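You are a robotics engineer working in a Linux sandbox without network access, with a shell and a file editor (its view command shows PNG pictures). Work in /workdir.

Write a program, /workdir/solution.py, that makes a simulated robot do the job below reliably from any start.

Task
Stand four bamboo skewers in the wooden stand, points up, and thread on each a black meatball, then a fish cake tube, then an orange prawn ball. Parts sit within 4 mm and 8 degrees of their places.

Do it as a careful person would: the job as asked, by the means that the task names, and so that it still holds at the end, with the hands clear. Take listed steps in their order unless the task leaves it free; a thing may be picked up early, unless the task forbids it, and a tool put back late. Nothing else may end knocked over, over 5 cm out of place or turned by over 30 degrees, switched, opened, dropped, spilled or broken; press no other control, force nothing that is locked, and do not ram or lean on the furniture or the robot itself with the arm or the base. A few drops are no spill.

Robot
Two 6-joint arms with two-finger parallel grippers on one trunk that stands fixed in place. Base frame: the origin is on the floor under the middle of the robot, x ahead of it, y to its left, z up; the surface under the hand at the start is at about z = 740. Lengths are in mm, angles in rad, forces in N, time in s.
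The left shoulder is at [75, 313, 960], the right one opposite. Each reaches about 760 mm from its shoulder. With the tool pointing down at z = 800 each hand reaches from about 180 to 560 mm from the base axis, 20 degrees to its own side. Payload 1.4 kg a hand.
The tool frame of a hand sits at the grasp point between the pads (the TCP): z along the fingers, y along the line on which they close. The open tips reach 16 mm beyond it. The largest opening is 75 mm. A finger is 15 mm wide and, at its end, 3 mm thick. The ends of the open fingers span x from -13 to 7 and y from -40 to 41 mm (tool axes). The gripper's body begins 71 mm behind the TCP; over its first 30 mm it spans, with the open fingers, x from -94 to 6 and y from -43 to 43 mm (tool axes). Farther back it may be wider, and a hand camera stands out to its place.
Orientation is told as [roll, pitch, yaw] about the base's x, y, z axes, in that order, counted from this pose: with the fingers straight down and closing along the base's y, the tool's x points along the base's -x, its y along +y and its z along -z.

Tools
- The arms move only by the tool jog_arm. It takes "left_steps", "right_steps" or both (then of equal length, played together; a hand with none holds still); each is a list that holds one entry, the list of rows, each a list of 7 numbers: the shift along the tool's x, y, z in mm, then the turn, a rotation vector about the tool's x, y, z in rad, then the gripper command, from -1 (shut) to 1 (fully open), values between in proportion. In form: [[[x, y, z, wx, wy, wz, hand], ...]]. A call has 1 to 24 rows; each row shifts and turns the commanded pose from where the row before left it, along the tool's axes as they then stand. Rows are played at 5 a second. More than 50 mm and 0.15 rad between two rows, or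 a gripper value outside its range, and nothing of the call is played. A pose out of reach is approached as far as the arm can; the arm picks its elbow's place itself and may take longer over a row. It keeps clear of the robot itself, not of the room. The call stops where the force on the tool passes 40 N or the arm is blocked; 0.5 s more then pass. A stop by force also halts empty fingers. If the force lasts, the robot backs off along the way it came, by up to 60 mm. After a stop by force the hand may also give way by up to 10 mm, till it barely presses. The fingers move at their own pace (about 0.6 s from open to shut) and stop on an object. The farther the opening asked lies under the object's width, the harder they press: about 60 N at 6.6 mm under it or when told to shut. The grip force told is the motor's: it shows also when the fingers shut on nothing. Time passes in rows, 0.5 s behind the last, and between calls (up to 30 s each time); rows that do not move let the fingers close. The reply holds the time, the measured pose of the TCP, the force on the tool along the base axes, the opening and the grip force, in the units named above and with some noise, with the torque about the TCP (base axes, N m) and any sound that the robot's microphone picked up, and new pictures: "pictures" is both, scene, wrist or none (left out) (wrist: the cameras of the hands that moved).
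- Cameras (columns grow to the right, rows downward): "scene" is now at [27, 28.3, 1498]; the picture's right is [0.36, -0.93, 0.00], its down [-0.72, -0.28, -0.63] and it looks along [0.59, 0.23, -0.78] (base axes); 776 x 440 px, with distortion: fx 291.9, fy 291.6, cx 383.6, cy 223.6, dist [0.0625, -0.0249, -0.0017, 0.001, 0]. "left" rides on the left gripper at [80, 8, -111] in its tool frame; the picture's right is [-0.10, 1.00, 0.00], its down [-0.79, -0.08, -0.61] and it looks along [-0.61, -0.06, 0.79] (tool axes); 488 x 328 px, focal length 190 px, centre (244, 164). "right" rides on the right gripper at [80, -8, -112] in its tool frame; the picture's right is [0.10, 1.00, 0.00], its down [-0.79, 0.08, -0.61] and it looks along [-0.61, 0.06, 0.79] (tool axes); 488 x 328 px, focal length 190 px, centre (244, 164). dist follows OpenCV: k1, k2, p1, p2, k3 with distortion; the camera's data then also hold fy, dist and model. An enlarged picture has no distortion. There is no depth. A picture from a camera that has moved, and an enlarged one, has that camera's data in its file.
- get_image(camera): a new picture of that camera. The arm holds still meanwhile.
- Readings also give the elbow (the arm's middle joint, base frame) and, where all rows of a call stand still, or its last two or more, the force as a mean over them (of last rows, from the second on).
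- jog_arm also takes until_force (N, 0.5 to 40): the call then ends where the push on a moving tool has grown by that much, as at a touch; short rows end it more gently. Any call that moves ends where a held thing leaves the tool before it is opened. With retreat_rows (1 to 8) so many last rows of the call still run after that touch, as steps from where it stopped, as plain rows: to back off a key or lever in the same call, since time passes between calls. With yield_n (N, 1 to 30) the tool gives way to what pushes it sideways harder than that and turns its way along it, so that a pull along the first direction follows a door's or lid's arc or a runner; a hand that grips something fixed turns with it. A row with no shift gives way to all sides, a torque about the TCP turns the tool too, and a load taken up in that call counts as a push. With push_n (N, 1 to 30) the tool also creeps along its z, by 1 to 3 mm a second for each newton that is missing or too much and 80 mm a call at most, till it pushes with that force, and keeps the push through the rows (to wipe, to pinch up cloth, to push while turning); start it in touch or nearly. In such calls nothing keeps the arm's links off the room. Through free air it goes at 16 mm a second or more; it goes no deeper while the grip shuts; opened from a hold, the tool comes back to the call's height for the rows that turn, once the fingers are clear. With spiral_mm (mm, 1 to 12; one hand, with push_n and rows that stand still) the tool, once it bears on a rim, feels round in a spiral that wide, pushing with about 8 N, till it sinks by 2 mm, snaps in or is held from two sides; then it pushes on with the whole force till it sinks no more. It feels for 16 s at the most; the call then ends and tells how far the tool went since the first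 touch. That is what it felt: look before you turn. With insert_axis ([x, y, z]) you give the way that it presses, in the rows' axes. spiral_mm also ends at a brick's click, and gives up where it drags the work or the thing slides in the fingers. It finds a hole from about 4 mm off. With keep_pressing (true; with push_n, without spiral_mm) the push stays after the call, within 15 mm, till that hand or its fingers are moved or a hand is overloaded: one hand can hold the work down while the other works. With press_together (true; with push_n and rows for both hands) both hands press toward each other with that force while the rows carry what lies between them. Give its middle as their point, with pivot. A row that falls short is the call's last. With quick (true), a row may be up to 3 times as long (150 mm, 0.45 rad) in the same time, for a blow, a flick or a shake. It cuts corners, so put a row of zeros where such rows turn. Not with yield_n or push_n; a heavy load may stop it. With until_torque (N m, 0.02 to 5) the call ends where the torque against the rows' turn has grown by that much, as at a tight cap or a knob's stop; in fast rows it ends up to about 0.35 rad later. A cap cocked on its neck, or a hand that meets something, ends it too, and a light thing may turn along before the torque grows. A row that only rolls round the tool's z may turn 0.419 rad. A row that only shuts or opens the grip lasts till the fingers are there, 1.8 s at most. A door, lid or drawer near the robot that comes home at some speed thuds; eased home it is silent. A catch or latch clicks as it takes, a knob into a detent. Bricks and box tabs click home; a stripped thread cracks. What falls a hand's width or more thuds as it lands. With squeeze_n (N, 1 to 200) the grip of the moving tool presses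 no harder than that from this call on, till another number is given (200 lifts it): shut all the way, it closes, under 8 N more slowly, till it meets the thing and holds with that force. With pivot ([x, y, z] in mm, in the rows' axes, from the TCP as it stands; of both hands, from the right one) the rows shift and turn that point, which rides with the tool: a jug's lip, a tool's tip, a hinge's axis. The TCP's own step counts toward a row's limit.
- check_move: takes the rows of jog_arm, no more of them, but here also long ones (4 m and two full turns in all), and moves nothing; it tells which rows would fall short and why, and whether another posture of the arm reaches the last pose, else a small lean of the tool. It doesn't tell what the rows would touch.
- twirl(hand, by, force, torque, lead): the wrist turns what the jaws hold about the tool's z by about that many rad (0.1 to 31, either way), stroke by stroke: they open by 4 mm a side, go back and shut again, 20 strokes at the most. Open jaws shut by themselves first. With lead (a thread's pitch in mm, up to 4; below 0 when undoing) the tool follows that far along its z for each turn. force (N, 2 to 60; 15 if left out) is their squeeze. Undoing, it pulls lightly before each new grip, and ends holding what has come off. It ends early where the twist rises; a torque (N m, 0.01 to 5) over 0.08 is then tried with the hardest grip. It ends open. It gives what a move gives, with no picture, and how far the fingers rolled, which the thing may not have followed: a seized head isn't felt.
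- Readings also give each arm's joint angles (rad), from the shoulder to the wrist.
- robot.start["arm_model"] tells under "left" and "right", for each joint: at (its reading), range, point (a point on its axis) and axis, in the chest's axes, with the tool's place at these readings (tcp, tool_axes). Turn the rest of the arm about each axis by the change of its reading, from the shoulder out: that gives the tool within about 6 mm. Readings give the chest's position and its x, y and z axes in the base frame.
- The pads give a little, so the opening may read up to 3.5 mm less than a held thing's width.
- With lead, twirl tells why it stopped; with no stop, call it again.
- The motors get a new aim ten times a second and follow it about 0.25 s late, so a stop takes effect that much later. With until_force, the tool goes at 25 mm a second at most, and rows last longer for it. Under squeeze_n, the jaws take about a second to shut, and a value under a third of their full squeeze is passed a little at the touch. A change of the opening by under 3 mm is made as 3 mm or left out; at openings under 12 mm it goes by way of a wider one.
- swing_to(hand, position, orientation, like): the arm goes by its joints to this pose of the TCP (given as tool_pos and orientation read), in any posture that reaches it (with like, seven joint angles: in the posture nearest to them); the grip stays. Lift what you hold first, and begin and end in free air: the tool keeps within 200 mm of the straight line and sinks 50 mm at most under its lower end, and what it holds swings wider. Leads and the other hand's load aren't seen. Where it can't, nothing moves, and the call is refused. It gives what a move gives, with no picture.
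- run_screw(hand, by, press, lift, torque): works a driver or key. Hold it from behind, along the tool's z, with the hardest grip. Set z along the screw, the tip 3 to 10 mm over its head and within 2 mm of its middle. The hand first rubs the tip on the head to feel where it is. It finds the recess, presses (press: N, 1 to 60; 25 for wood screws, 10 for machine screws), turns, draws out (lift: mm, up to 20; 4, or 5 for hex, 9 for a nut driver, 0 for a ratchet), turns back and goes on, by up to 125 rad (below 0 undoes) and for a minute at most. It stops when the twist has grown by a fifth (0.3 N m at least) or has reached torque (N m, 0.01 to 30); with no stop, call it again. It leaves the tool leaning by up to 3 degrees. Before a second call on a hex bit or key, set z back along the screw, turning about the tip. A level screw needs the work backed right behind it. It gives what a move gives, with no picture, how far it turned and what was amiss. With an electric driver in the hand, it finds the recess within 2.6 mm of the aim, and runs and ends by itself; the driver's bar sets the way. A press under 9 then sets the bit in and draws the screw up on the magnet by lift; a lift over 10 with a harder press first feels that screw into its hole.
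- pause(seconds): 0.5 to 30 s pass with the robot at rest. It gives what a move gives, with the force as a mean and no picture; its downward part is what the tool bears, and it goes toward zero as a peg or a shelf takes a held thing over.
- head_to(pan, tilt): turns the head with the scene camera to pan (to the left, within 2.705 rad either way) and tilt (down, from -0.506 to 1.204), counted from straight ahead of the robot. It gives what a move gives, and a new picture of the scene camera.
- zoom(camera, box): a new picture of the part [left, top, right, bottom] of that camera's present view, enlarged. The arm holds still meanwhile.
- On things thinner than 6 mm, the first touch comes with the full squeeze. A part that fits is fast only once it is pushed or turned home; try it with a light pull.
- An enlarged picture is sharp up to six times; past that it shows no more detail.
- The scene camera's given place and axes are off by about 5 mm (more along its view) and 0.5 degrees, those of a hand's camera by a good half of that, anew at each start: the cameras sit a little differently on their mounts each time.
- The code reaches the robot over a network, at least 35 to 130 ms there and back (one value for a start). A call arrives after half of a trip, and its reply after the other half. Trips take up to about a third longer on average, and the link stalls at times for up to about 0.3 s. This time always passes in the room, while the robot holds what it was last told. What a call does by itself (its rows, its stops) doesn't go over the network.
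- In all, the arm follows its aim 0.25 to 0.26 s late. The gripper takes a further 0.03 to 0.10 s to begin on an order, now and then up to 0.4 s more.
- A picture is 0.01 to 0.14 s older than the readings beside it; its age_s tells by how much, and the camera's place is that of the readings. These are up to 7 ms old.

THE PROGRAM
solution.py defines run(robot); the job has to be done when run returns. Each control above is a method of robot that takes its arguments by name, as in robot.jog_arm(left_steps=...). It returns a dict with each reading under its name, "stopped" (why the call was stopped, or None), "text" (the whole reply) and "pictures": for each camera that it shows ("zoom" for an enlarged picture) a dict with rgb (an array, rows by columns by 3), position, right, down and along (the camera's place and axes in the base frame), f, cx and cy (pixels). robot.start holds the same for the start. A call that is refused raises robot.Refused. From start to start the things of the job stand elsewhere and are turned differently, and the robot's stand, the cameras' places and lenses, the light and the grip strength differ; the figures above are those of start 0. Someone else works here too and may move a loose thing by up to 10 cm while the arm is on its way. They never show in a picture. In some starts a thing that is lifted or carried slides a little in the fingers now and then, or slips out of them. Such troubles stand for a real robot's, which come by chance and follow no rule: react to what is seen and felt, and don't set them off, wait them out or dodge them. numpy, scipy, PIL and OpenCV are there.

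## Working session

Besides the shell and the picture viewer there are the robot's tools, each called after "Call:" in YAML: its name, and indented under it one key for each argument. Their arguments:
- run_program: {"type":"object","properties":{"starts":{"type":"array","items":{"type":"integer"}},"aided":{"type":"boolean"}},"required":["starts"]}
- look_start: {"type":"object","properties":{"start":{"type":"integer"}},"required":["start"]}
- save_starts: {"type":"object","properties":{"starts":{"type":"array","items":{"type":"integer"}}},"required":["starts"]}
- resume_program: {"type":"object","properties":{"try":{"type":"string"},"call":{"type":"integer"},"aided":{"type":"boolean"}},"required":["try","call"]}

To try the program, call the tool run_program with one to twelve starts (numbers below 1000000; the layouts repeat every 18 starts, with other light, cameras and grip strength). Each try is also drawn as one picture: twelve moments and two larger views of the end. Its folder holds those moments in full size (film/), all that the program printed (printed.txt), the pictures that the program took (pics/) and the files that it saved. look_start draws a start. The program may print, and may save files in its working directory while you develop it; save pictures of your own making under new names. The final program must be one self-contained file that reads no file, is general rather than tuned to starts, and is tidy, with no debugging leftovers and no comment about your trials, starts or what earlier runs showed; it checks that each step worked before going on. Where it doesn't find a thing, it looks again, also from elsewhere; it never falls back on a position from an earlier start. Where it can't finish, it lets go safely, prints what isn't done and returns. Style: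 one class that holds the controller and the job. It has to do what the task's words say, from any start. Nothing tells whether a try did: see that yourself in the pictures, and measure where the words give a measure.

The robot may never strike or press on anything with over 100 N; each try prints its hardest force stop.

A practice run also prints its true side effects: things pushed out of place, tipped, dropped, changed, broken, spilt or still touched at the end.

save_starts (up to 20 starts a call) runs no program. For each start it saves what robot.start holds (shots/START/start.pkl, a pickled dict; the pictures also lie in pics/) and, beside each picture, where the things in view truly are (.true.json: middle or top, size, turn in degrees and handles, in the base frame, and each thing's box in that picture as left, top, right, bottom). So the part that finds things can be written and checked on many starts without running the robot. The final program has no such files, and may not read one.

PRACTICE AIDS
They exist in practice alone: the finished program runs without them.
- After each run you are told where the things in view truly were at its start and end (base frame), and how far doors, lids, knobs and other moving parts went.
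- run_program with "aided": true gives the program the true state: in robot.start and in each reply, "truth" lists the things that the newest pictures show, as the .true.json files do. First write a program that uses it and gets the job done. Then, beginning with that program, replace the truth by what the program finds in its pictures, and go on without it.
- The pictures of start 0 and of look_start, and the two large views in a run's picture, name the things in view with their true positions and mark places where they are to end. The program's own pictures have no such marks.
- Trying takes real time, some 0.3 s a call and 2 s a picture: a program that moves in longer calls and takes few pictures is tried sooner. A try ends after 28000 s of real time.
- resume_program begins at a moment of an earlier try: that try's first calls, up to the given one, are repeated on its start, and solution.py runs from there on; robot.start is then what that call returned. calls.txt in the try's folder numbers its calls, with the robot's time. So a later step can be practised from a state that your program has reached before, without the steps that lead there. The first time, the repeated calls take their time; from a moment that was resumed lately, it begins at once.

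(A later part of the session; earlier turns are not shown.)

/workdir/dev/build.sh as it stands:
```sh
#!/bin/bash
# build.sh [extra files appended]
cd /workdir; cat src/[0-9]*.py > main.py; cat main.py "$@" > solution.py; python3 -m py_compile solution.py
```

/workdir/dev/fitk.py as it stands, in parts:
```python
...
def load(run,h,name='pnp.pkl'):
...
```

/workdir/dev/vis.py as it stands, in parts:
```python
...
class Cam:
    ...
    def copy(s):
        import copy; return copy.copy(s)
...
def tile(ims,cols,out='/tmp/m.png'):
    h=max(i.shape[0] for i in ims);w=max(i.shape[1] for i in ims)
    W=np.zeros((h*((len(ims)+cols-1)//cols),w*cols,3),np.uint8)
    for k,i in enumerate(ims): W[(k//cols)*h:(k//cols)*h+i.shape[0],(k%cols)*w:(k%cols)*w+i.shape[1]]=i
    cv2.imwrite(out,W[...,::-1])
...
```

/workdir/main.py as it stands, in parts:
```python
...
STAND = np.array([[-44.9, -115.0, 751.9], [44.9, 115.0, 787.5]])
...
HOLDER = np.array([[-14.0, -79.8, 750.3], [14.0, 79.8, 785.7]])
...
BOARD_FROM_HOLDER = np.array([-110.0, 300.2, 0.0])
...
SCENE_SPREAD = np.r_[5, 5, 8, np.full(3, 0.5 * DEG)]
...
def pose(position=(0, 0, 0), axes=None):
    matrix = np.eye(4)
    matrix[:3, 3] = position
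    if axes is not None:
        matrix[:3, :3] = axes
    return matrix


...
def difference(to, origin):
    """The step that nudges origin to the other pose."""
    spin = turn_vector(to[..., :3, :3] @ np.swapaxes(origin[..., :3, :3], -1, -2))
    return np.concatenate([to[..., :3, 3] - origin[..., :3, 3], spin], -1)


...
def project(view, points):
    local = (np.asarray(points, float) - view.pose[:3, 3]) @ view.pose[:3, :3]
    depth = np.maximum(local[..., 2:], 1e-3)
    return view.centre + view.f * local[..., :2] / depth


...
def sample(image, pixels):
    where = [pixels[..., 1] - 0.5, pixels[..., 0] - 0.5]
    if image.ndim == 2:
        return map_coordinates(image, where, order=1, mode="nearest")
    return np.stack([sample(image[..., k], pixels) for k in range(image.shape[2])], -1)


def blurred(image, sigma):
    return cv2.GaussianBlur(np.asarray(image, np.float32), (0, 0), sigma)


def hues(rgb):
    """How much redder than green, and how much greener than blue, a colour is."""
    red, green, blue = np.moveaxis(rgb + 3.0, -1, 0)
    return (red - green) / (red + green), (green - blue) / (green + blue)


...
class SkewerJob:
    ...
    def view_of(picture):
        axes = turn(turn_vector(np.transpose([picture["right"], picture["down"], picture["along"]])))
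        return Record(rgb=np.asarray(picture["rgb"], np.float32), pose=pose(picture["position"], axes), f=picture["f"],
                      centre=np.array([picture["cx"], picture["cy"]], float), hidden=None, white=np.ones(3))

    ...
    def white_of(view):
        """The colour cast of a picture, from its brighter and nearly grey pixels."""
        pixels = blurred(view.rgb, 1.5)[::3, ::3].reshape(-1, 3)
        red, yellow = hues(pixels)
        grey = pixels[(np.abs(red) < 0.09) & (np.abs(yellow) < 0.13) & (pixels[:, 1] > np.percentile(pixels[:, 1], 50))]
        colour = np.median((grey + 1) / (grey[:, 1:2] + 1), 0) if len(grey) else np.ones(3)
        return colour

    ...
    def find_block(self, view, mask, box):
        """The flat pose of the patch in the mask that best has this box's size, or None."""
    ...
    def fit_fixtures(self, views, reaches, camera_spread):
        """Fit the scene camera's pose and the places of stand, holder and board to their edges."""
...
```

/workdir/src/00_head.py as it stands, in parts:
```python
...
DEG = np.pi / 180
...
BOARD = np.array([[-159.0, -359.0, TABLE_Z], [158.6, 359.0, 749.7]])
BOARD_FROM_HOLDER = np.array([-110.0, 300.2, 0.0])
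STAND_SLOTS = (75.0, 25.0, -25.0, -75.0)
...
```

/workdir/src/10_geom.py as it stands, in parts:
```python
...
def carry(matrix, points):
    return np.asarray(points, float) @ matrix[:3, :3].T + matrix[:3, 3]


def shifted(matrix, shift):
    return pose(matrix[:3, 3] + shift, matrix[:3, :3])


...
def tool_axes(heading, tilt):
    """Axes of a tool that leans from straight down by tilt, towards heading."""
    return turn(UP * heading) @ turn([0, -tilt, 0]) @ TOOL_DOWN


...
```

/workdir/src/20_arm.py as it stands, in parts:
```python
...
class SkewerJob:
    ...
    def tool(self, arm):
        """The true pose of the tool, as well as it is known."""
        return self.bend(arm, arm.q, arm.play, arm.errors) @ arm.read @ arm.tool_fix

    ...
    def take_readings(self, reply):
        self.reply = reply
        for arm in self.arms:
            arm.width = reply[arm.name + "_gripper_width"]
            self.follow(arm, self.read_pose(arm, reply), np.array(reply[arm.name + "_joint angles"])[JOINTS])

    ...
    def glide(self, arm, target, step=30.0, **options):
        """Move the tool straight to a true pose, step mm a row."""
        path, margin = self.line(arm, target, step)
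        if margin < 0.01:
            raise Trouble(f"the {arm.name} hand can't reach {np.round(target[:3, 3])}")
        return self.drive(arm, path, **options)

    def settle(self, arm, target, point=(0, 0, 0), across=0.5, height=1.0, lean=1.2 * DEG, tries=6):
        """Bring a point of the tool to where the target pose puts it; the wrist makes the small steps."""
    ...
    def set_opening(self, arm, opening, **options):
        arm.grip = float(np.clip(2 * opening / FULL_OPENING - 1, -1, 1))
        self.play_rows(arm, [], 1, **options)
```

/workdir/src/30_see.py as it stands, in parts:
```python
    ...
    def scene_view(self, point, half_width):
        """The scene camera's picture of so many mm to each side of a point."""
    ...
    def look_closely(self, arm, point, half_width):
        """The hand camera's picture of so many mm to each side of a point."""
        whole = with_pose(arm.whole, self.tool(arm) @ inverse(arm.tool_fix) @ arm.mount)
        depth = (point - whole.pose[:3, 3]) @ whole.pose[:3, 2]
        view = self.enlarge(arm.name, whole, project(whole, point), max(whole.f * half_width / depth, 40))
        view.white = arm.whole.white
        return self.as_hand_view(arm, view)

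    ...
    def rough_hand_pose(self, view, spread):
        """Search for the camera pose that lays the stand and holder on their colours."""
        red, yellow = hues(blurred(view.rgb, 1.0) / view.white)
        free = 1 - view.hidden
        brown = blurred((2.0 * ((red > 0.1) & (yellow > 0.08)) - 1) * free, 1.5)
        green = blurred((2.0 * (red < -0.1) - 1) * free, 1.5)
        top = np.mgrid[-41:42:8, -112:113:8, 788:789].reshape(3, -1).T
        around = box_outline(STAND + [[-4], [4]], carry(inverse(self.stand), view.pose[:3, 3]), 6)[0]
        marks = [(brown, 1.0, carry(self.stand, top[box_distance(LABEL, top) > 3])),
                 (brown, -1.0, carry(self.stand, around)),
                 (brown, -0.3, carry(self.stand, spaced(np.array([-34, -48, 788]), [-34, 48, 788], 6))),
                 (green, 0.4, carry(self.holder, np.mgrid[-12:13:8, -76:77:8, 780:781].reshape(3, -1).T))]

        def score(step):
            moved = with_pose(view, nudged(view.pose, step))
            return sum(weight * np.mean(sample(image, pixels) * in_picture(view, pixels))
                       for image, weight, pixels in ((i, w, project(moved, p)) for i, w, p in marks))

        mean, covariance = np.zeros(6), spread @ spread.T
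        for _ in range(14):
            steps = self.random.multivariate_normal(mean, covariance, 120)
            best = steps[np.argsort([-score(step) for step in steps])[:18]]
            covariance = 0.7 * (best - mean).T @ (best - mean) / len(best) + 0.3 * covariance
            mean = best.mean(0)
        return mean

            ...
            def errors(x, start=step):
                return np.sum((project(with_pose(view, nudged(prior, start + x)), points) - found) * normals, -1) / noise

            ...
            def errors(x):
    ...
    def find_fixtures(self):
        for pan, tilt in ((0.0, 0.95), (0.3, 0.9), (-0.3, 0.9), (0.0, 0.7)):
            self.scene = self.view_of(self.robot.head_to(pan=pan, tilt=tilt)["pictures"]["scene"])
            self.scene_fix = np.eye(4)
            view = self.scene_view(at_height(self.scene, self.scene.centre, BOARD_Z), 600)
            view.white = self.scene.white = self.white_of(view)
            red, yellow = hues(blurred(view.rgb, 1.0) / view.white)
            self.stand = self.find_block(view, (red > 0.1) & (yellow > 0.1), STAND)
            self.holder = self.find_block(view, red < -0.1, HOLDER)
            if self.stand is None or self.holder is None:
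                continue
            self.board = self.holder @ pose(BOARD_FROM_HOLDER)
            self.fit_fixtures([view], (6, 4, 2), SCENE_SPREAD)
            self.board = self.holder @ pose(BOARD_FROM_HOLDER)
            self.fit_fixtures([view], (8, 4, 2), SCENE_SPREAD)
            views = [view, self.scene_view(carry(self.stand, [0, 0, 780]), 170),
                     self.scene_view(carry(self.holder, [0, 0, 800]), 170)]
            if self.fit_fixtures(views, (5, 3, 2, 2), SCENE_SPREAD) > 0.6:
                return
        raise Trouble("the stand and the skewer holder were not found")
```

```bash
cd /workdir && sed -i 's/\[-110.0, 300.2, 0.0\]/[-110.0, 240.2, 0.0]/' src/00_head.py && dev/build.sh && python3 /tmp/t1.py 2>&1 | tail -45; cat dev/base.py; cat dev/mont.py; cat survey.py
```

```text
0.2980532646179199 [array([475.47,  55.25,  -0.11]), array([ 659.48, -185.04,   -0.12]), array([549.7 ,  55.24,  -0.12])] [-0.04 -1.08 -3.84  0.51  0.1  -0.08]
right 1 True pred [-4.29 -2.24  1.73  0.07 -1.22 -1.06] vs pnp [ 0.46  0.03 -0.18] 0.31s
right 2 True pred [-0.44  1.05 -0.08 -0.2  -0.14  0.  ] vs pnp [ 0.29 -0.18  0.14] 0.04s
right 3 True pred [ 1.54  2.16 -1.17  0.03  0.12  0.15] vs pnp [ 0.49 -0.09 -0.22] 0.04s
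right 4 True pred [ 0.28  0.63  0.49  0.06 -0.09 -0.02] vs pnp [ 0.32  0.09 -0.01] 0.04s
right 5 True pred [-0.22 -0.05 -0.05 -0.03 -0.08 -0.05] vs pnp [ 0.38 -0.09  0.22] 0.04s
right 6 True pred [-0.27 -0.04  0.44 -0.2   0.08 -0.02] vs pnp [ 0.41 -0.09  0.43] 0.04s
right 7 True pred [-0.48 -0.88 -0.81 -0.05 -0.05  0.14] vs pnp [ 0.27 -0.19  0.27] 0.04s
right 8 True pred [-0.24  0.42  0.36  0.08  0.03  0.01] vs pnp [ 0.32 -0.17  0.2 ] 0.03s
right 9 True pred [-0.63  0.73 -0.16  0.03  0.08  0.05] vs pnp [ 0.62 -0.28  0.53] 0.03s
left 1 True pred [-0.72 -7.36 -1.22 -3.89  4.05  4.24] vs pnp [ 0.45 -0.13  0.92] 0.30s
left 2 True pred [-0.82  1.73 -2.92  0.46  0.02 -0.27] vs pnp [ 0.16 -0.09  0.23] 0.30s
left 3 True pred [ 1.78  0.55 -2.15  0.06  0.01 -0.23] vs pnp [-0.12 -0.17  0.1 ] 0.30s
left 4 True pred [-0.19 -0.39 -2.18 -0.41  0.11 -0.15] vs pnp [ 0.45 -0.03 -0.1 ] 0.30s
left 5 True pred [-0.8  -0.09 -0.05 -0.07 -0.02  0.04] vs pnp [0.25 0.11 0.35] 0.04s
left 6 True pred [-0.31 -0.4   0.49  0.01  0.07 -0.03] vs pnp [0.24 0.   0.18] 0.03s
left 7 True pred [-0.36 -0.77 -0.95 -0.21 -0.14 -0.12] vs pnp [0.31 0.19 0.72] 0.04s
left 8 True pred [-0.14 -0.45  0.12 -0.11  0.05 -0.  ] vs pnp [ 0.31 -0.12  0.06] 0.04s
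left 9 True pred [-0.06  0.45 -0.48 -0.06 -0.02  0.09] vs pnp [0.4  0.1  0.43] 0.03s
Traceback (most recent call last):
  File "/tmp/t1.py", line 11, in <module>
    r=R();r.n=[4,1,2];j=SkewerJob(r);t=time.time();j.find_fixtures()
                                                   ~~~~~~~~~~~~~~~^^
  File "/workdir/main.py", line 684, in find_fixtures
    view = self.scene_view(at_height(self.scene, self.scene.centre, BOARD_Z), 600)
  File "/workdir/main.py", line 493, in scene_view
    view = self.enlarge("scene", whole, project(whole, point), whole.f * half_width / distance)
  File "/workdir/main.py", line 487, in enlarge
    return self.view_of(self.robot.zoom(camera=camera, box=box)["pictures"]["zoom"])
                        ~~~~~~~~~~~~~~~^^^^^^^^^^^^^^^^^^^^^^^^
  File "/tmp/t1.py", line 10, in zoom
    def zoom(s,**k): return {'pictures':{'zoom':pics[s.n.pop(0)][2]}}
                                                     ~~~~~~~^^^
IndexError: pop from empty list
import numpy as np, cv2, pickle
from scipy.spatial.transform import Rotation as Rot
R0 = np.diag([-1.0, 1.0, -1.0])
def rpy2R(o): return Rot.from_euler('xyz', o).as_matrix() @ R0
def R2rpy(R): return Rot.from_matrix(R @ R0.T).as_euler('xyz')
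class Arm:
    def __init__(s, robot):
        s.r = robot; s.last = robot.start
        s.cmd = {h: s.pose(h) for h in ('left','right')}
        s.grip = {'left':1.0,'right':1.0}
        s.log=[]
    def pose(s,h):
        return np.array(s.last[h+'_tool_pos'],float), rpy2R(s.last[h+'_orientation'])
    def rows(s,h,p,R,step=40,rstep=0.12,n=None,grip=None,frm=None):
        p0,Ra = frm or s.cmd[h]
        rv = Rot.from_matrix(Ra.T@R).as_rotvec()
        n = n or max(1,int(np.ceil(max(np.linalg.norm(p-p0)/step,np.linalg.norm(rv)/rstep))))
        out=[];Rc=Ra
        g = s.grip[h] if grip is None else grip
        for i in range(n):
            d=Rc.T@(p-p0)/n
            out.append([*map(float,d),*map(float,rv/n),g]); Rc=Rc@Rot.from_rotvec(rv/n).as_matrix()
        return out
    def move(s,h,p,o=None,grip=None,step=40,hold=0,**kw):
        p=np.array(p,float); R=s.cmd[h][1] if o is None else rpy2R(o)
        if grip is not None: s.grip[h]=grip
        rows=s.rows(h,p,R,step=step)+[[0,0,0,0,0,0,s.grip[h]]]*hold
        for i in range(0,len(rows),24):
            s.last=s.r.jog_arm(**{h+'_steps':[rows[i:i+24]]},**kw)
        s.cmd[h]=(p,R)
        s.show(h)
        return s.last
    def show(s,h):
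        L=s.last
        print('t',L['clock'],h,'cmd',np.round(s.cmd[h][0],1),np.round(R2rpy(s.cmd[h][1]),3),'got',L[h+'_tool_pos'],L[h+'_orientation'],'F',L[h+'_wrist_force'],'w',L[h+'_gripper_width'],L[h+'_finger_force'],'stop',L['stopped'])
def proj(c,P):
    d=np.array(P)-np.array(c['position']); z=d@np.array(c['along'])
    return c['cx']+c['f']*(d@np.array(c['right']))/z, c['cy']+c['f']*(d@np.array(c['down']))/z
def zoomat(robot,cam,c,P,w,asp=None):
    u,v=proj(c,P); H,W=c['rgb'].shape[:2]; h=w*H/W
    u=min(max(u,w),W-w); v=min(max(v,h),H-h)
    return robot.zoom(camera=cam,box=[float(u-w),float(v-h),float(u+w),float(v+h)])
import sys
from PIL import Image, ImageDraw
def mont(files,cols,out='/tmp/m.png',scale=1.0):
    ims=[Image.open(f).convert('RGB') for f in files]
    ims=[i.resize((int(i.width*scale),int(i.height*scale)),Image.LANCZOS) for i in ims]
    w=max(i.width for i in ims);h=max(i.height for i in ims)
    W=Image.new('RGB',(w*cols,h*((len(ims)+cols-1)//cols)))
    d=ImageDraw.Draw(W)
    for k,i in enumerate(ims):
        W.paste(i,((k%cols)*w,(k//cols)*h)); d.text(((k%cols)*w+3,(k//cols)*h+3),files[k].split('/')[-1],fill=(255,255,0))
    W.save(out)
if __name__=='__main__':
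    mont(sys.argv[3:],int(sys.argv[1]),scale=float(sys.argv[2]))
import json,glob,pickle
for s in range(14,18):
    T={}
    for c in ['scene','left','right']:
        for t in json.load(open(f'shots/{s}/pics/000_{c}.true.json'))['things']:
            T[(t['name'],tuple(t['centre']))]=t
    d=pickle.load(open(f'shots/{s}/start.pkl','rb'))
    print('---',s,d['left_tool_pos'],d['right_tool_pos'],d['head pan, tilt'],d['chest position'])
    for n in sorted(set(k[0] for k in T)):
        L=[t for k,t in T.items() if k[0]==n]
        print('  ',n,L[0].get('size'),[ (tuple(int(x) for x in t['centre']),t.get('yaw')) if 'ball' not in n and 'tube' not in n else tuple(int(x) for x in t['centre']) for t in L])
```

View /workdir/start0/pics/000_scene.png

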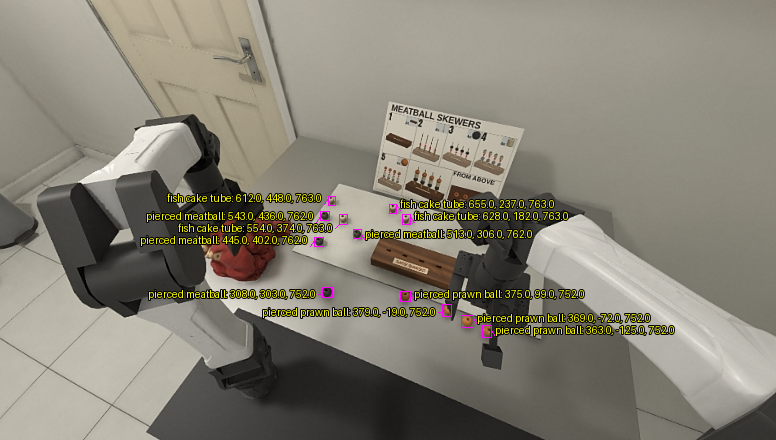

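```bash
cd /workdir && cat > /tmp/t2.py <<'E'
import sys; sys.path.insert(0,'/workdir'); sys.path.insert(0,'/workdir/dev')
from main import *
import pickle,time
from vis import tile
np.set_printoptions(precision=2,suppress=True,linewidth=220)
ims=[]
for run in ['005_start2']+['006_start%d'%i for i in (0,3,4,6,9,13,16,17)]:
    d=pickle.load(open(f'/workdir/runs/{run}/data.pkl','rb'))
    if run[:3]=='005': st=d[0];P=[d[2][0][2],d[2][4][2]]
    else: P=d[0][:2]; st=pickle.load(open('/workdir/shots/%s/start.pkl'%run[9:],'rb'))
    class R: start=st
    j=SkewerJob(R());j.scene=j.view_of(P[0]);j.scene_fix=np.eye(4);view=j.view_of(P[1]);view.white=j.white_of(view)
    red,yellow=hues(blurred(view.rgb,1.0)/view.white)
    j.stand=j.find_block(view,(red>0.1)&(yellow>0.1),STAND);j.holder=j.find_block(view,red<-0.1,HOLDER)
    f=lambda:[None if p is None else difference(p,np.eye(4))[[0,1,5]]*[1,1,57.3] for p in (j.stand,j.holder,j.board)]
    print(run,view.white,f())
    if j.stand is not None and j.holder is not None:
        j.board=j.holder@pose(BOARD_FROM_HOLDER);a=j.fit_fixtures([view],(6,4,2),SCENE_SPREAD)
        j.board=j.holder@pose(BOARD_FROM_HOLDER);b=j.fit_fixtures([view],(8,4,2),SCENE_SPREAD)
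        print('   ',a,b,f(),difference(j.scene_fix,np.eye(4))*[1,1,1,57.3,57.3,57.3])
    im=view.rgb.copy()
    if run=='005_start2': ims.append(im.astype(np.uint8)); im=im.copy();im[(red>0.1)&(yellow>0.1)]=[255,0,0];im[red<-0.1]=[0,255,0];ims.append(im.astype(np.uint8))
tile(ims,1)
E
python3 /tmp/t2.py
```

```text
005_start2 [1.04 1.   0.91] [array([498.19,  57.4 ,   0.08]), array([ 663.32, -183.31,    0.08]), None]
    0.6316872427983539 0.6296296296296297 [array([496.87,  55.16,   0.14]), array([ 667.29, -184.81,    0.2 ]), array([557.83,  55.46,   0.03])] [-0.01 -2.3  -8.8   0.03  0.1  -0.07]
006_start0 [1.02 1.   0.92] [array([477.36, 113.43,  -0.03]), array([ 661.03, -131.17,   -0.03]), None]
    0.977319587628866 0.977319587628866 [array([473.53, 107.94,  -0.06]), array([ 657.94, -132.36,   -0.04]), array([548.5 , 108.13,  -0.06])] [-0.   -1.06 -3.9  -0.18  0.2  -0.14]
006_start3 [0.97 1.   0.98] [None, array([ 647.17, -172.17,   -0.03]), None]
006_start4 [0.97 1.   0.98] [array([501.92, -42.67,   0.08]), array([ 669.82, -284.62,    0.08]), None]
    0.6288659793814433 0.4927835051546392 [array([496.41, -41.12,  -0.45]), array([ 666.49, -281.69,    0.24]), array([557.55, -41.23,  -0.12])] [ 0.04 -0.02  0.38 -0.05 -0.    0.  ]
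006_start6 [0.99 1.   0.95] [array([470.92,  56.72,   0.04]), array([ 652.44, -185.88,    0.04]), None]
    0.9691358024691358 0.9691358024691358 [array([477.08,  55.66,  -0.28]), array([ 660.45, -185.69,   -0.36]), array([552.16,  55.46,  -0.37])] [-0.   -1.3  -4.88  0.32  0.02 -0.01]
006_start9 [0.99 1.   0.95] [array([481.45, -49.64,   0.05]), array([ 667.71, -294.12,    0.05]), None]
    0.977319587628866 0.977319587628866 [array([478.26, -44.4 ,  -0.27]), array([ 661.94, -285.32,   -0.15]), array([553.14, -44.75,  -0.22])] [ 0.05  1.13  4.21 -0.05 -0.23  0.17]
006_start13 [1.  1.  0.9] [array([476.01, 118.14,   0.08]), array([ 657.7 , -128.95,   -0.87]), None]
    0.9505154639175257 0.9567010309278351 [array([478.14, 109.17,  -0.31]), array([ 661.27, -132.06,   -0.46]), array([553.08, 108.93,  -0.34])] [-0.04  0.71  2.52  0.24  0.37 -0.26]
006_start16 [0.95 1.   0.97] [array([488.74, -44.86,  -0.1 ]), array([ 653.72, -283.7 ,   -0.1 ]), None]
    0.3402061855670103 0.30721649484536084 [array([488.64, -47.69,  -4.84]), array([ 664.54, -286.78,    0.13]), array([555.78, -46.2 ,  -0.16])] [ 0.02 -1.   -2.77  0.44  0.14 -0.11]
006_start17 [1.   1.   0.97] [array([471.5 ,  59.  ,   0.93]), array([ 658.66, -184.92,    0.06]), None]
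    0.9732510288065843 0.9732510288065843 [array([472.  ,  61.8 ,   0.39]), array([ 658.23, -177.23,    0.2 ]), array([546.72,  62.28,   0.36])] [ 0.04  1.27  4.72  0.14 -0.27  0.2 ]
```

View /tmp/m.png

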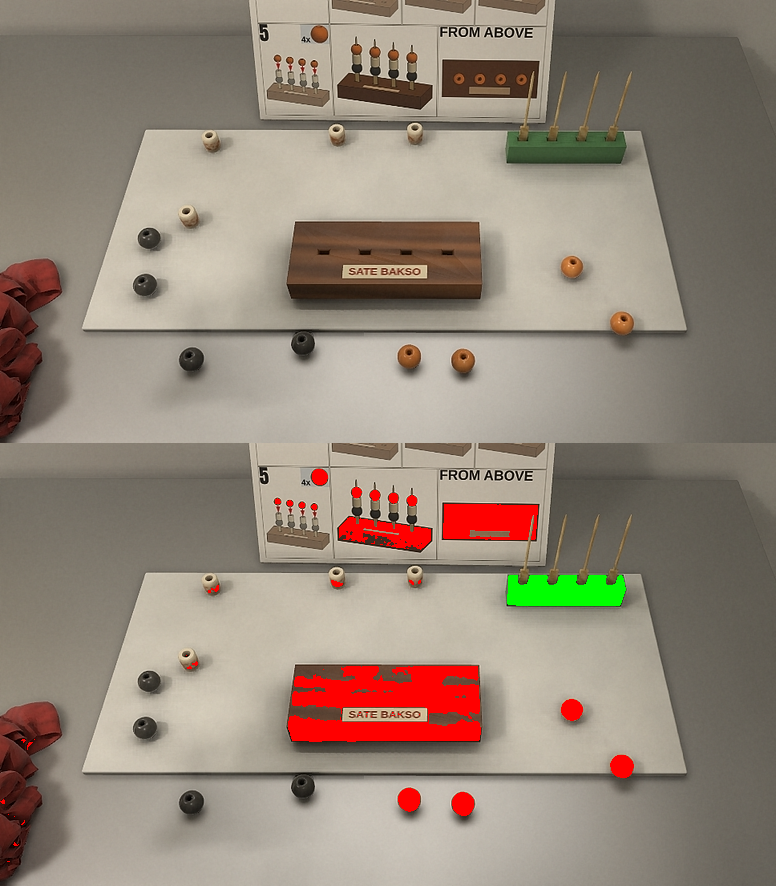

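```bash
cd /workdir && python3 - <<'E'
import json
for s in range(18):
    T={}
    for c in ['scene','left','right']:
        for t in json.load(open(f'shots/{s}/pics/000_{c}.true.json'))['things']:
            T[(t['name'],tuple(t['centre']))]=t
    print(s,[(t['name'][:12],t['centre'],t.get('yaw')) for k,t in T.items() if not any(w in k[0] for w in('ball','tube','skewer'))or 'stand' in k[0] or 'holder' in k[0]])
E
```

```text
0 []
1 [('skewer stand', [477.0, 60.0, 769.0], -90.0), ('white work b', [552.0, 60.0, 763.0], -90.0)]
2 [('skewer stand', [477.0, 60.0, 769.0], -90.0)]
3 [('skewer stand', [477.0, 60.0, 769.0], -90.0), ('white work b', [552.0, 60.0, 763.0], -90.0)]
4 []
5 [('skewer stand', [477.0, 60.0, 769.0], -90.0)]
6 []
7 []
8 [('skewer stand', [477.0, 60.0, 769.0], -90.0)]
9 []
10 [('skewer stand', [477.0, 60.0, 769.0], -90.0), ('white work b', [552.0, 60.0, 763.0], -90.0)]
11 []
12 []
13 [('skewer stand', [477.0, 110.0, 769.0], -90.0), ('white work b', [552.0, 110.0, 763.0], -90.0)]
14 [('red t-shirt', [343.0, 452.0, 784.0], None), ('skewer stand', [477.0, -40.0, 769.0], -90.0)]
15 []
16 []
17 []
```

```bash
cd /workdir && cat > /tmp/t3.py <<'E'
import sys; sys.path.insert(0,'/workdir'); sys.path.insert(0,'/workdir/dev')
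from main import *
import pickle,time
from vis import tile
np.set_printoptions(precision=2,suppress=True,linewidth=220)
ims=[]
for run in ['006_start%d'%i for i in (0,3,4,6,9,13,16,17)]:
    d=pickle.load(open(f'/workdir/runs/{run}/data.pkl','rb'))
    P=d[0][:2]; view=SkewerJob.view_of(P[1]); w=SkewerJob.white_of(view)
    y0=[t for t in d[2] if 'stand' in t['name']]
    y0=y0[0]['centre'][1] if y0 else None
    if y0 is None: y0={'0':110,'4':-40,'6':60,'9':-40,'16':-40,'17':60}[run[9:]]
    im=blurred(view.rgb,1.0)/w
    red,yellow=hues(im)
    top=np.mgrid[470:510:3,y0-100:y0+100:3,788:789].reshape(3,-1).T
    px=project(view,top)
    bd=np.mgrid[560:600:3,y0-100:y0+100:3,750:751].reshape(3,-1).T
    pb=project(view,bd)
    tb=np.mgrid[250:290:3,y0-200:y0+200:3,740:741].reshape(3,-1).T
    pt=project(view,tb)
    pc=lambda a:np.percentile(a,[3,50,97])
    print(run,'stand',pc(sample(red,px)),pc(sample(yellow,px)),pc(sample(im[...,1],px)),'board',pc(sample(red,pb)),pc(sample(yellow,pb)),np.median(sample(im[...,1],pb)).round(),'table',np.median(sample(im[...,1],pt)).round())
    ims.append(cv2.resize(view.rgb,None,fx=0.6,fy=0.6,interpolation=cv2.INTER_AREA).astype(np.uint8))
tile(ims,2)
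E
python3 /tmp/t3.py
```

```text
006_start0 stand [0.14 0.16 0.22] [0.11 0.14 0.23] [28.76 62.76 75.73] board [-0. -0.  0.] [-0.  0.  0.] 168.0 table 143.0Traceback (most recent call last):
  File "/tmp/t3.py", line 12, in <module>
    if y0 is None: y0={'0':110,'4':-40,'6':60,'9':-40,'16':-40,'17':60}[run[9:]]
                      ~~~~~~~~~~~~~~~~~~~~~~~~~~~~~~~~~~~~~~~~~~~~~~~~~^^^^^^^^^
KeyError: '3'
```

View /tmp/m.png

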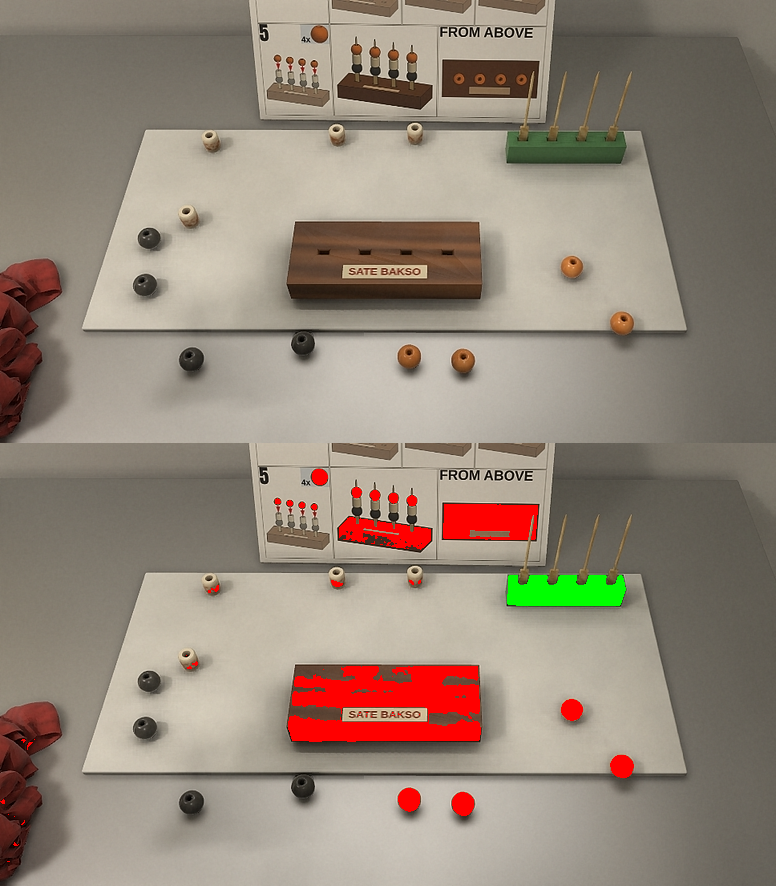

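```bash
cd /workdir && sed -i "s/{'0':110,/{'3':60,'13':110,'0':110,/" /tmp/t3.py && python3 /tmp/t3.py
```

```text
006_start0 stand [0.14 0.16 0.22] [0.11 0.14 0.23] [28.76 62.76 75.73] board [-0. -0.  0.] [-0.  0.  0.] 168.0 table 143.0
006_start3 stand [0.02 0.14 0.16] [0.01 0.09 0.12] [ 80.08  88.37 170.93] board [-0.  0.  0.] [-0.  0.  0.] 206.0 table 198.0
006_start4 stand [0.13 0.15 0.19] [0.08 0.11 0.17] [36.65 70.53 80.84] board [-0.    0.    0.08] [-0.    0.    0.08] 160.0 table 148.0
006_start6 stand [0.14 0.15 0.17] [0.09 0.12 0.15] [37.77 52.27 62.68] board [-0.  0.  0.] [-0.    0.    0.01] 138.0 table 124.0
006_start9 stand [0.14 0.16 0.18] [0.1  0.14 0.18] [44.07 73.25 85.86] board [-0. -0.  0.] [-0. -0.  0.] 182.0 table 152.0
006_start13 stand [0.14 0.16 0.19] [0.11 0.14 0.2 ] [32.38 56.81 67.18] board [-0. -0.  0.] [-0.    0.    0.01] 156.0 table 132.0
006_start16 stand [0.13 0.15 0.18] [0.08 0.11 0.17] [44.94 80.32 95.67] board [-0.  0.  0.] [-0.  0.  0.] 197.0 table 175.0
006_start17 stand [0.14 0.16 0.18] [0.1  0.13 0.17] [47.03 58.64 71.81] board [-0.  0.  0.] [-0.    0.    0.01] 161.0 table 126.0
```

```bash
cd /workdir && sed -i 's/(red > 0.1) & (yellow > 0.1), STAND/(red > 0.08) \& (yellow > 0.04), STAND/; s/(2.0 \* ((red > 0.1) & (yellow > 0.08)) - 1)/(2.0 * ((red > 0.08) \& (yellow > 0.04)) - 1)/' src/30_see.py && sed -i 's/(red>0.1)&(yellow>0.1)/(red>0.08)\&(yellow>0.04)/g' /tmp/t2.py && dev/build.sh && python3 /tmp/t2.py
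```

```text
005_start2 [1.04 1.   0.91] [array([481.23,  57.3 ,   0.08]), array([ 663.32, -183.31,    0.08]), None]
    0.9609053497942387 0.9609053497942387 [array([482.24,  55.31,   0.07]), array([ 666.54, -184.65,    0.2 ]), array([557.07,  55.61,   0.02])] [-0.01 -2.29 -9.08  0.    0.09 -0.07]
006_start0 [1.02 1.   0.92] [array([477.36, 113.69,  -0.03]), array([ 661.03, -131.17,   -0.03]), None]
    0.977319587628866 0.977319587628866 [array([473.53, 107.95,  -0.06]), array([ 657.94, -132.36,   -0.04]), array([548.5 , 108.13,  -0.06])] [-0.   -1.06 -3.9  -0.18  0.2  -0.14]
006_start3 [0.97 1.   0.98] [array([464.23,  70.25,  -0.03]), array([ 647.17, -172.17,   -0.03]), None]
    0.9691358024691358 0.9691358024691358 [array([466.17,  68.26,   0.15]), array([ 651.47, -171.52,    0.08]), array([541.15,  68.53,   0.09])] [-0.   -0.76 -2.75  0.16  0.05 -0.04]
006_start4 [0.97 1.   0.98] [array([484.6 , -42.28,   0.08]), array([ 669.82, -284.62,    0.08]), None]
    0.9587628865979382 0.9587628865979382 [array([481.63, -41.07,  -0.11]), array([ 665.33, -281.6 ,    0.25]), array([556.33, -41.2 ,  -0.12])] [ 0.01 -0.05 -0.21 -0.11 -0.    0.  ]
006_start6 [0.99 1.   0.95] [array([471.03,  56.6 ,   0.04]), array([ 652.44, -185.88,    0.04]), None]
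    0.9691358024691358 0.9691358024691358 [array([477.08,  55.66,  -0.28]), array([ 660.45, -185.7 ,   -0.36]), array([552.16,  55.46,  -0.37])] [-0.   -1.3  -4.88  0.32  0.02 -0.01]
006_start9 [0.99 1.   0.95] [array([481.57, -49.63,   0.05]), array([ 667.71, -294.12,    0.05]), None]
    0.977319587628866 0.977319587628866 [array([478.27, -44.4 ,  -0.27]), array([ 661.94, -285.32,   -0.15]), array([553.14, -44.75,  -0.22])] [ 0.05  1.13  4.21 -0.05 -0.23  0.17]
006_start13 [1.  1.  0.9] [array([475.85, 117.6 ,  -0.43]), array([ 657.7 , -128.95,   -0.87]), None]
    0.9525773195876288 0.9567010309278351 [array([478.14, 109.17,  -0.31]), array([ 661.27, -132.06,   -0.46]), array([553.08, 108.92,  -0.34])] [-0.04  0.71  2.52  0.24  0.37 -0.26]
006_start16 [0.95 1.   0.97] [array([473.21, -44.53,  -0.1 ]), array([ 653.72, -283.7 ,   -0.1 ]), None]
    0.9443298969072165 0.9443298969072165 [array([479.31, -45.99,  -0.19]), array([ 662.96, -286.6 ,    0.12]), array([554.21, -46.07,  -0.17])] [-0.   -0.88 -3.46  0.37  0.14 -0.1 ]
006_start17 [1.   1.   0.97] [array([471.38,  59.13,   0.17]), array([ 658.66, -184.92,    0.06]), None]
    0.9732510288065843 0.9732510288065843 [array([472.  ,  61.8 ,   0.39]), array([ 658.23, -177.23,    0.2 ]), array([546.72,  62.28,   0.36])] [ 0.04  1.27  4.72  0.14 -0.27  0.2 ]
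```

```bash
cd /workdir && df -h . /tmp | head; du -sh runs/*; ls runs/005_start1 runs/005_start1/pics | head -30; head -5 runs/005_start1/calls.txt; cat dev/vis.py | head -80; python3 - <<'E'
import pickle,numpy as np
d=pickle.load(open('/workdir/shots/16/start.pkl','rb'))
np.set_printoptions(precision=2,suppress=True,linewidth=200)
for h in('left','right'):
    m=d['arm_model'][h]
    for k in m: print(h,k,np.array(m[k]).tolist())
E
```

```text
Filesystem      Size  Used Avail Use% Mounted on
/dev/vda        252G  1.7G   80G   2% /
/dev/vda        252G  1.7G   80G   2% /
940K	runs/002_start1
7.2M	runs/003_start1
8.0M	runs/004_start1
69M	runs/005_start1
69M	runs/005_start2
9.4M	runs/006_start0
10M	runs/006_start13
9.8M	runs/006_start16
9.5M	runs/006_start17
9.5M	runs/006_start3
9.8M	runs/006_start4
9.7M	runs/006_start6
9.7M	runs/006_start9
runs/005_start1:
calls.txt
data.pkl
film
film.png
pics
pnp.pkl
pnp2.pkl
printed.txt
solution.py

runs/005_start1/pics:
000_left.json
000_left.png
000_right.json
000_right.png
000_scene.json
000_scene.png
002_scene.json
002_scene.png
003_zoom.json
003_zoom.png
004_zoom.json
004_zoom.png
005_zoom.json
005_zoom.png
006_zoom.json
006_zoom.png
008_right.json
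008_right.png
1 2.0 s jog_arm
2 3.2 s head_to
3 3.3 s zoom
4 3.4 s zoom
5 3.5 s zoom
import numpy as np, cv2
from scipy.spatial.transform import Rotation as Rot
from scipy.ndimage import map_coordinates
from scipy.optimize import least_squares
class Cam:
    def __init__(s,c):
        s.p=np.array(c['position'],float); s.R=Rot.from_matrix(np.array([c['right'],c['down'],c['along']]).T).as_matrix()
        s.f=c['f'];s.cx=c['cx'];s.cy=c['cy'];s.rgb=c['rgb']
    def copy(s):
        import copy; return copy.copy(s)
    def moved(s,x):
        c=s.copy(); c.p=s.p+x[:3]; c.R=Rot.from_rotvec(x[3:6]).as_matrix()@s.R; return c
    def proj(s,P):
        d=(np.asarray(P,float)-s.p)@s.R
        z=np.where(d[...,2]>1,d[...,2],np.nan)
        return np.stack([s.cx+s.f*d[...,0]/z,s.cy+s.f*d[...,1]/z],-1)
    def ray(s,uv):
        uv=np.asarray(uv,float)
        d=np.stack([(uv[...,0]-s.cx)/s.f,(uv[...,1]-s.cy)/s.f,np.ones(uv.shape[:-1])],-1)@s.R.T
        return d/np.linalg.norm(d,axis=-1,keepdims=True)
    def onz(s,uv,z):
        d=s.ray(uv); return s.p+d*((z-s.p[2])/d[...,2])[...,None]
def rect(x0,x1,y0,y1,z):
    P=np.array([[x0,y0,z],[x1,y0,z],[x1,y1,z],[x0,y1,z]],float)
    return [(P[i],P[(i+1)%4]) for i in range(4)]
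def draw(c,segs,img=None,sc=1,col=(255,0,255)):
    if img is None: img=cv2.resize(c.rgb,None,fx=sc,fy=sc,interpolation=cv2.INTER_CUBIC)
    for a,b in segs:
        uv=c.proj(np.linspace(a,b,12)); uv=uv[np.isfinite(uv[:,0])&(np.abs(uv).max(1)<3000)]
        if len(uv)>1: cv2.polylines(img,[np.int32((uv*sc-0.5)*16)],False,col,1,cv2.LINE_AA,4)
    return img
def tile(ims,cols,out='/tmp/m.png'):
    h=max(i.shape[0] for i in ims);w=max(i.shape[1] for i in ims)
    W=np.zeros((h*((len(ims)+cols-1)//cols),w*cols,3),np.uint8)
    for k,i in enumerate(ims): W[(k//cols)*h:(k//cols)*h+i.shape[0],(k%cols)*w:(k%cols)*w+i.shape[1]]=i
    cv2.imwrite(out,W[...,::-1])
def samples(segs,n=None,step=6.0):
    P=[];D=[]
    for a,b in segs:
        L=np.linalg.norm(b-a); k=n or max(3,int(L/step))
        t=(np.arange(k)+0.5)/k
        P.append(a+(b-a)*t[:,None]); D.append(np.tile((b-a)/L,(k,1)))
    return np.vstack(P),np.vstack(D)
def profile(img,uv,nrm,ts):
    X=(uv[:,None,0]+nrm[:,None,0]*ts-0.5).astype(np.float32);Y=(uv[:,None,1]+nrm[:,None,1]*ts-0.5).astype(np.float32)
    if img.ndim==2: return map_coordinates(img,[Y,X],order=1,mode='nearest')
    return np.stack([map_coordinates(img[...,k],[Y,X],order=1,mode='nearest') for k in range(img.shape[2])],-1)
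def edge_pts(c,P,D,rng,img=None,sig=0.8,thr=4):
    """strongest colour edge within rng px of the projected samples"""
    img=cv2.GaussianBlur(c.rgb.astype(np.float32),(0,0),sig) if img is None else img
    uv=c.proj(P); t=c.proj(P+D*0.5)-uv; t/=np.linalg.norm(t,axis=1)[:,None]; n=np.c_[-t[:,1],t[:,0]]
    H,W=img.shape[:2]
    ok=np.isfinite(n[:,0])&(uv[:,0]>2)&(uv[:,0]<W-2)&(uv[:,1]>2)&(uv[:,1]<H-2)
    uv=np.nan_to_num(uv);n=np.nan_to_num(n)
    ts=np.arange(-rng-0.5,rng+0.51,0.25)
    pr=profile(img,uv,n,ts); g=pr[:,4:]-pr[:,:-4]; g=np.sqrt((g**2).sum(-1)) if g.ndim==3 else np.abs(g); tt=ts[2:-2]
    k=g.argmax(1); ok&=(k>0)&(k<len(tt)-1)&(g.max(1)>thr); k=np.clip(k,1,len(tt)-2); i=np.arange(len(k))
    w=np.clip(g-0.6*g.max(1)[:,None],0,None)*(np.abs(tt[None]-tt[k][:,None])<1.6)
    off=(w*tt).sum(1)/(w.sum(1)+1e-9)
    return uv+n*off[:,None],n,ok
def box_sil(c,lo,hi):
    lo=np.array(lo,float);hi=np.array(hi,float);out=[]
    for ax in range(3):
        a,b=[k for k in range(3) if k!=ax]
        for sa in (0,1):
            for sb in (0,1):
                fa=c.p[a]>hi[a] if sa else c.p[a]<lo[a]; fb=c.p[b]>hi[b] if sb else c.p[b]<lo[b]
                if fa!=fb:
                    p=lo.copy();p[a]=[lo,hi][sa][a];p[b]=[lo,hi][sb][b];q=p.copy();q[ax]=hi[ax];out.append((p,q))
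    return out
left at [0.75363, 0.26145, 0.0, 1.52001, 1.35123, 1.5598, 0.74962]
left range [[-2.58309, 3.01942], [-1.53589, 2.05949], [0.0, 0.0], [0.03491, 3.05433], [-1.53589, 1.53589], [0.03491, 3.10669], [-2.05949, 2.05949]]
left point [[60.0, 300.0, -40.9], [74.6, 286.3, 0.0], [74.6, 286.3, 0.0], [124.3, 239.6, 255.0], [308.2, 67.1, 262.5], [337.5, 39.6, 188.8], [308.6, 66.1, 153.2]]
left axis [[0.0, 0.0, -1.0], [0.6843, 0.7292, 0.0], [0.0, 0.0, 0.0], [0.6843, 0.7292, 0.0], [0.6843, 0.7292, 0.0], [0.7292, -0.6843, 0.0089], [0.0011, 0.0142, 0.9999]]
left slides [False, False, False, False, False, False, False]
left tcp [264.5, 64.5, 22.2]
left tool_axes [[-1.0, 0.0041, 0.001], [0.0041, 0.9999, -0.0142], [-0.0011, -0.0142, -0.9999]]
right at [-0.73007, 0.06789, 0.0, 1.65475, 1.4104, 1.5776, -0.72536]
right range [[-2.58309, 3.01942], [-1.53589, 2.05949], [0.0, 0.0], [0.03491, 3.05433], [-1.53589, 1.53589], [0.03491, 3.10669], [-2.05949, 2.05949]]
right point [[60.0, -300.0, -40.9], [74.9, -313.3, 0.0], [74.9, -313.3, 0.0], [88.3, -325.3, 263.4], [275.5, -492.8, 285.7], [305.4, -519.6, 212.0], [276.0, -493.7, 176.4]]
right axis [[0.0, 0.0, 1.0], [0.6669, 0.7451, 0.0], [0.0, 0.0, 0.0], [0.6669, 0.7451, 0.0], [0.6669, 0.7451, 0.0], [-0.7451, 0.6669, -0.0085], [0.0018, -0.0108, -0.9999]]
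right slides [False, False, False, False, False, False, False]
right tcp [232.2, -494.9, 45.3]
right tool_axes [[-1.0, 0.0047, -0.0018], [0.0048, 0.9999, -0.0108], [0.0018, -0.0108, -0.9999]]
```

```bash
cd /workdir && cat > dev/p1.py <<'E'

import pickle, copy
np.set_printoptions(precision=2, suppress=True, linewidth=200)
KEEP = []
def keep(j, tag, view=None, **extra):
    st = {a.name: dict(q=a.q.copy(), read=a.read.copy(), tool=j.tool(a), width=a.width, mount=a.mount, errors=a.errors.copy(), play=a.play.copy()) for a in j.arms}
    v = None if view is None else {k: (x.astype(np.uint8) if k == 'rgb' else x) for k, x in vars(view).items() if k != 'hidden'}
    KEEP.append(dict(tag=tag, view=v, arms=st, stand=j.stand, holder=j.holder, board=j.board, truth=j.reply.get('truth'), **extra))
def aim(p, h, t): return pose(p, tool_axes(h * DEG, t * DEG))
def show(j, arm, T, tag):
    e = difference(j.tool(arm), T)
    print(tag, arm.name, 'err', e[:3], e[3:] / DEG, 'F', j.reply[arm.name + '_wrist_force'], 't', j.reply['clock'], j.reply['stopped'], 'w', arm.width)
def go(j, arm, T, tag='', step=30, settle=False, **k):
    j.glide(arm, T, step, **k); show(j, arm, T, tag)
    if settle:
        c = j.reply['clock']; ok = j.settle(arm, T); show(j, arm, T, '   settled %s' % ok)
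def look(j, arm, tag):
    a = j.tool(arm); v = j.look(arm); e = difference(j.tool(arm), a)
    print('   look', tag, v.matched, e[:3], e[3:] / DEG); keep(j, tag, v); return v
def close(j, arm, p, w, tag):
    v = j.look_closely(arm, np.array(p, float), w); keep(j, tag, v); return v
def run(robot):
    j = SkewerJob(robot)
    try: probe(j)
    finally: pickle.dump(KEEP, open('keep.pkl', 'wb'))
def probe(j):
    L, R = j.left, j.right
    park = {a.name: aim([250, 470 * a.side, 1000], 28 * a.side, 0) for a in j.arms}
    for a in j.arms: go(j, a, park[a.name], 'park')
    j.find_fixtures()
    S = j.stand[:3, 3]
    v = j.scene_view(S + [50, 0, 750], 480); keep(j, 'wide', v)
    truth = j.reply.get('truth')
    for a in j.arms:
        out = S - a.points[0]; h0 = np.arctan2(out[1], out[0]) / DEG
        for dh, t, back, z in ((0, 15, 110, 960), (0, 40, 130, 900), (-20 * a.side, 25, 90, 900), (25 * a.side, 30, 90, 890), (0, 48, 70, 880), (0, 10, 100, 870)):
            h = h0 + dh
            T = aim([S[0] - back * np.cos(h * DEG), S[1] - back * np.sin(h * DEG), z], h, t)
            try: go(j, a, T, 'cal')
            except Trouble as e: print(e); continue
            look(j, a, 'cal')
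        T = aim([S[0] + 10, S[1] + 200 * a.side, 850], 0, 8)
        go(j, a, shifted(T, [0, 0, 60]), 'fing'); go(j, a, T, 'fing', settle=True); look(j, a, 'fing')
        for w in (75, 45, 27, 12, 0):
            j.set_opening(a, w); j.robot.pause(seconds=0.5); j.take_readings(j.robot.pause(seconds=0.5))
            if w in (27, 0): look(j, a, 'fing%d' % w)
            close(j, a, j.tool(a)[:3, 3], 55 if w > 30 else 28, 'fingz%d' % w)
        j.set_opening(a, 40)
        go(j, a, shifted(T, [-100, 0, 120]), 'up'); go(j, a, park[a.name], 'park')
    go(j, L, aim([S[0] - 60, S[1] + 190, 900], -90, 45), 'obs'); look(j, L, 'obs')
    for h, t, p in ((0, 45, [S[0] - 20, S[1] - 120, 900]), (60, 45, [S[0] - 40, S[1] - 20, 900]), (0, 0, [S[0] - 110, S[1] - 120, 860])):
        try: go(j, R, aim(p, h, t), 'side')
        except Trouble as e: print(e); continue
        look(j, R, 'sideR'); look(j, L, 'side'); close(j, L, carry(j.tool(R), [0, 0, -50]), 130, 'sidez')
        keep(j, 'sides', j.scene_view(carry(j.tool(R), [0, 0, -120]), 330))
E
dev/build.sh dev/p1.py
```

```text
(no output)
```

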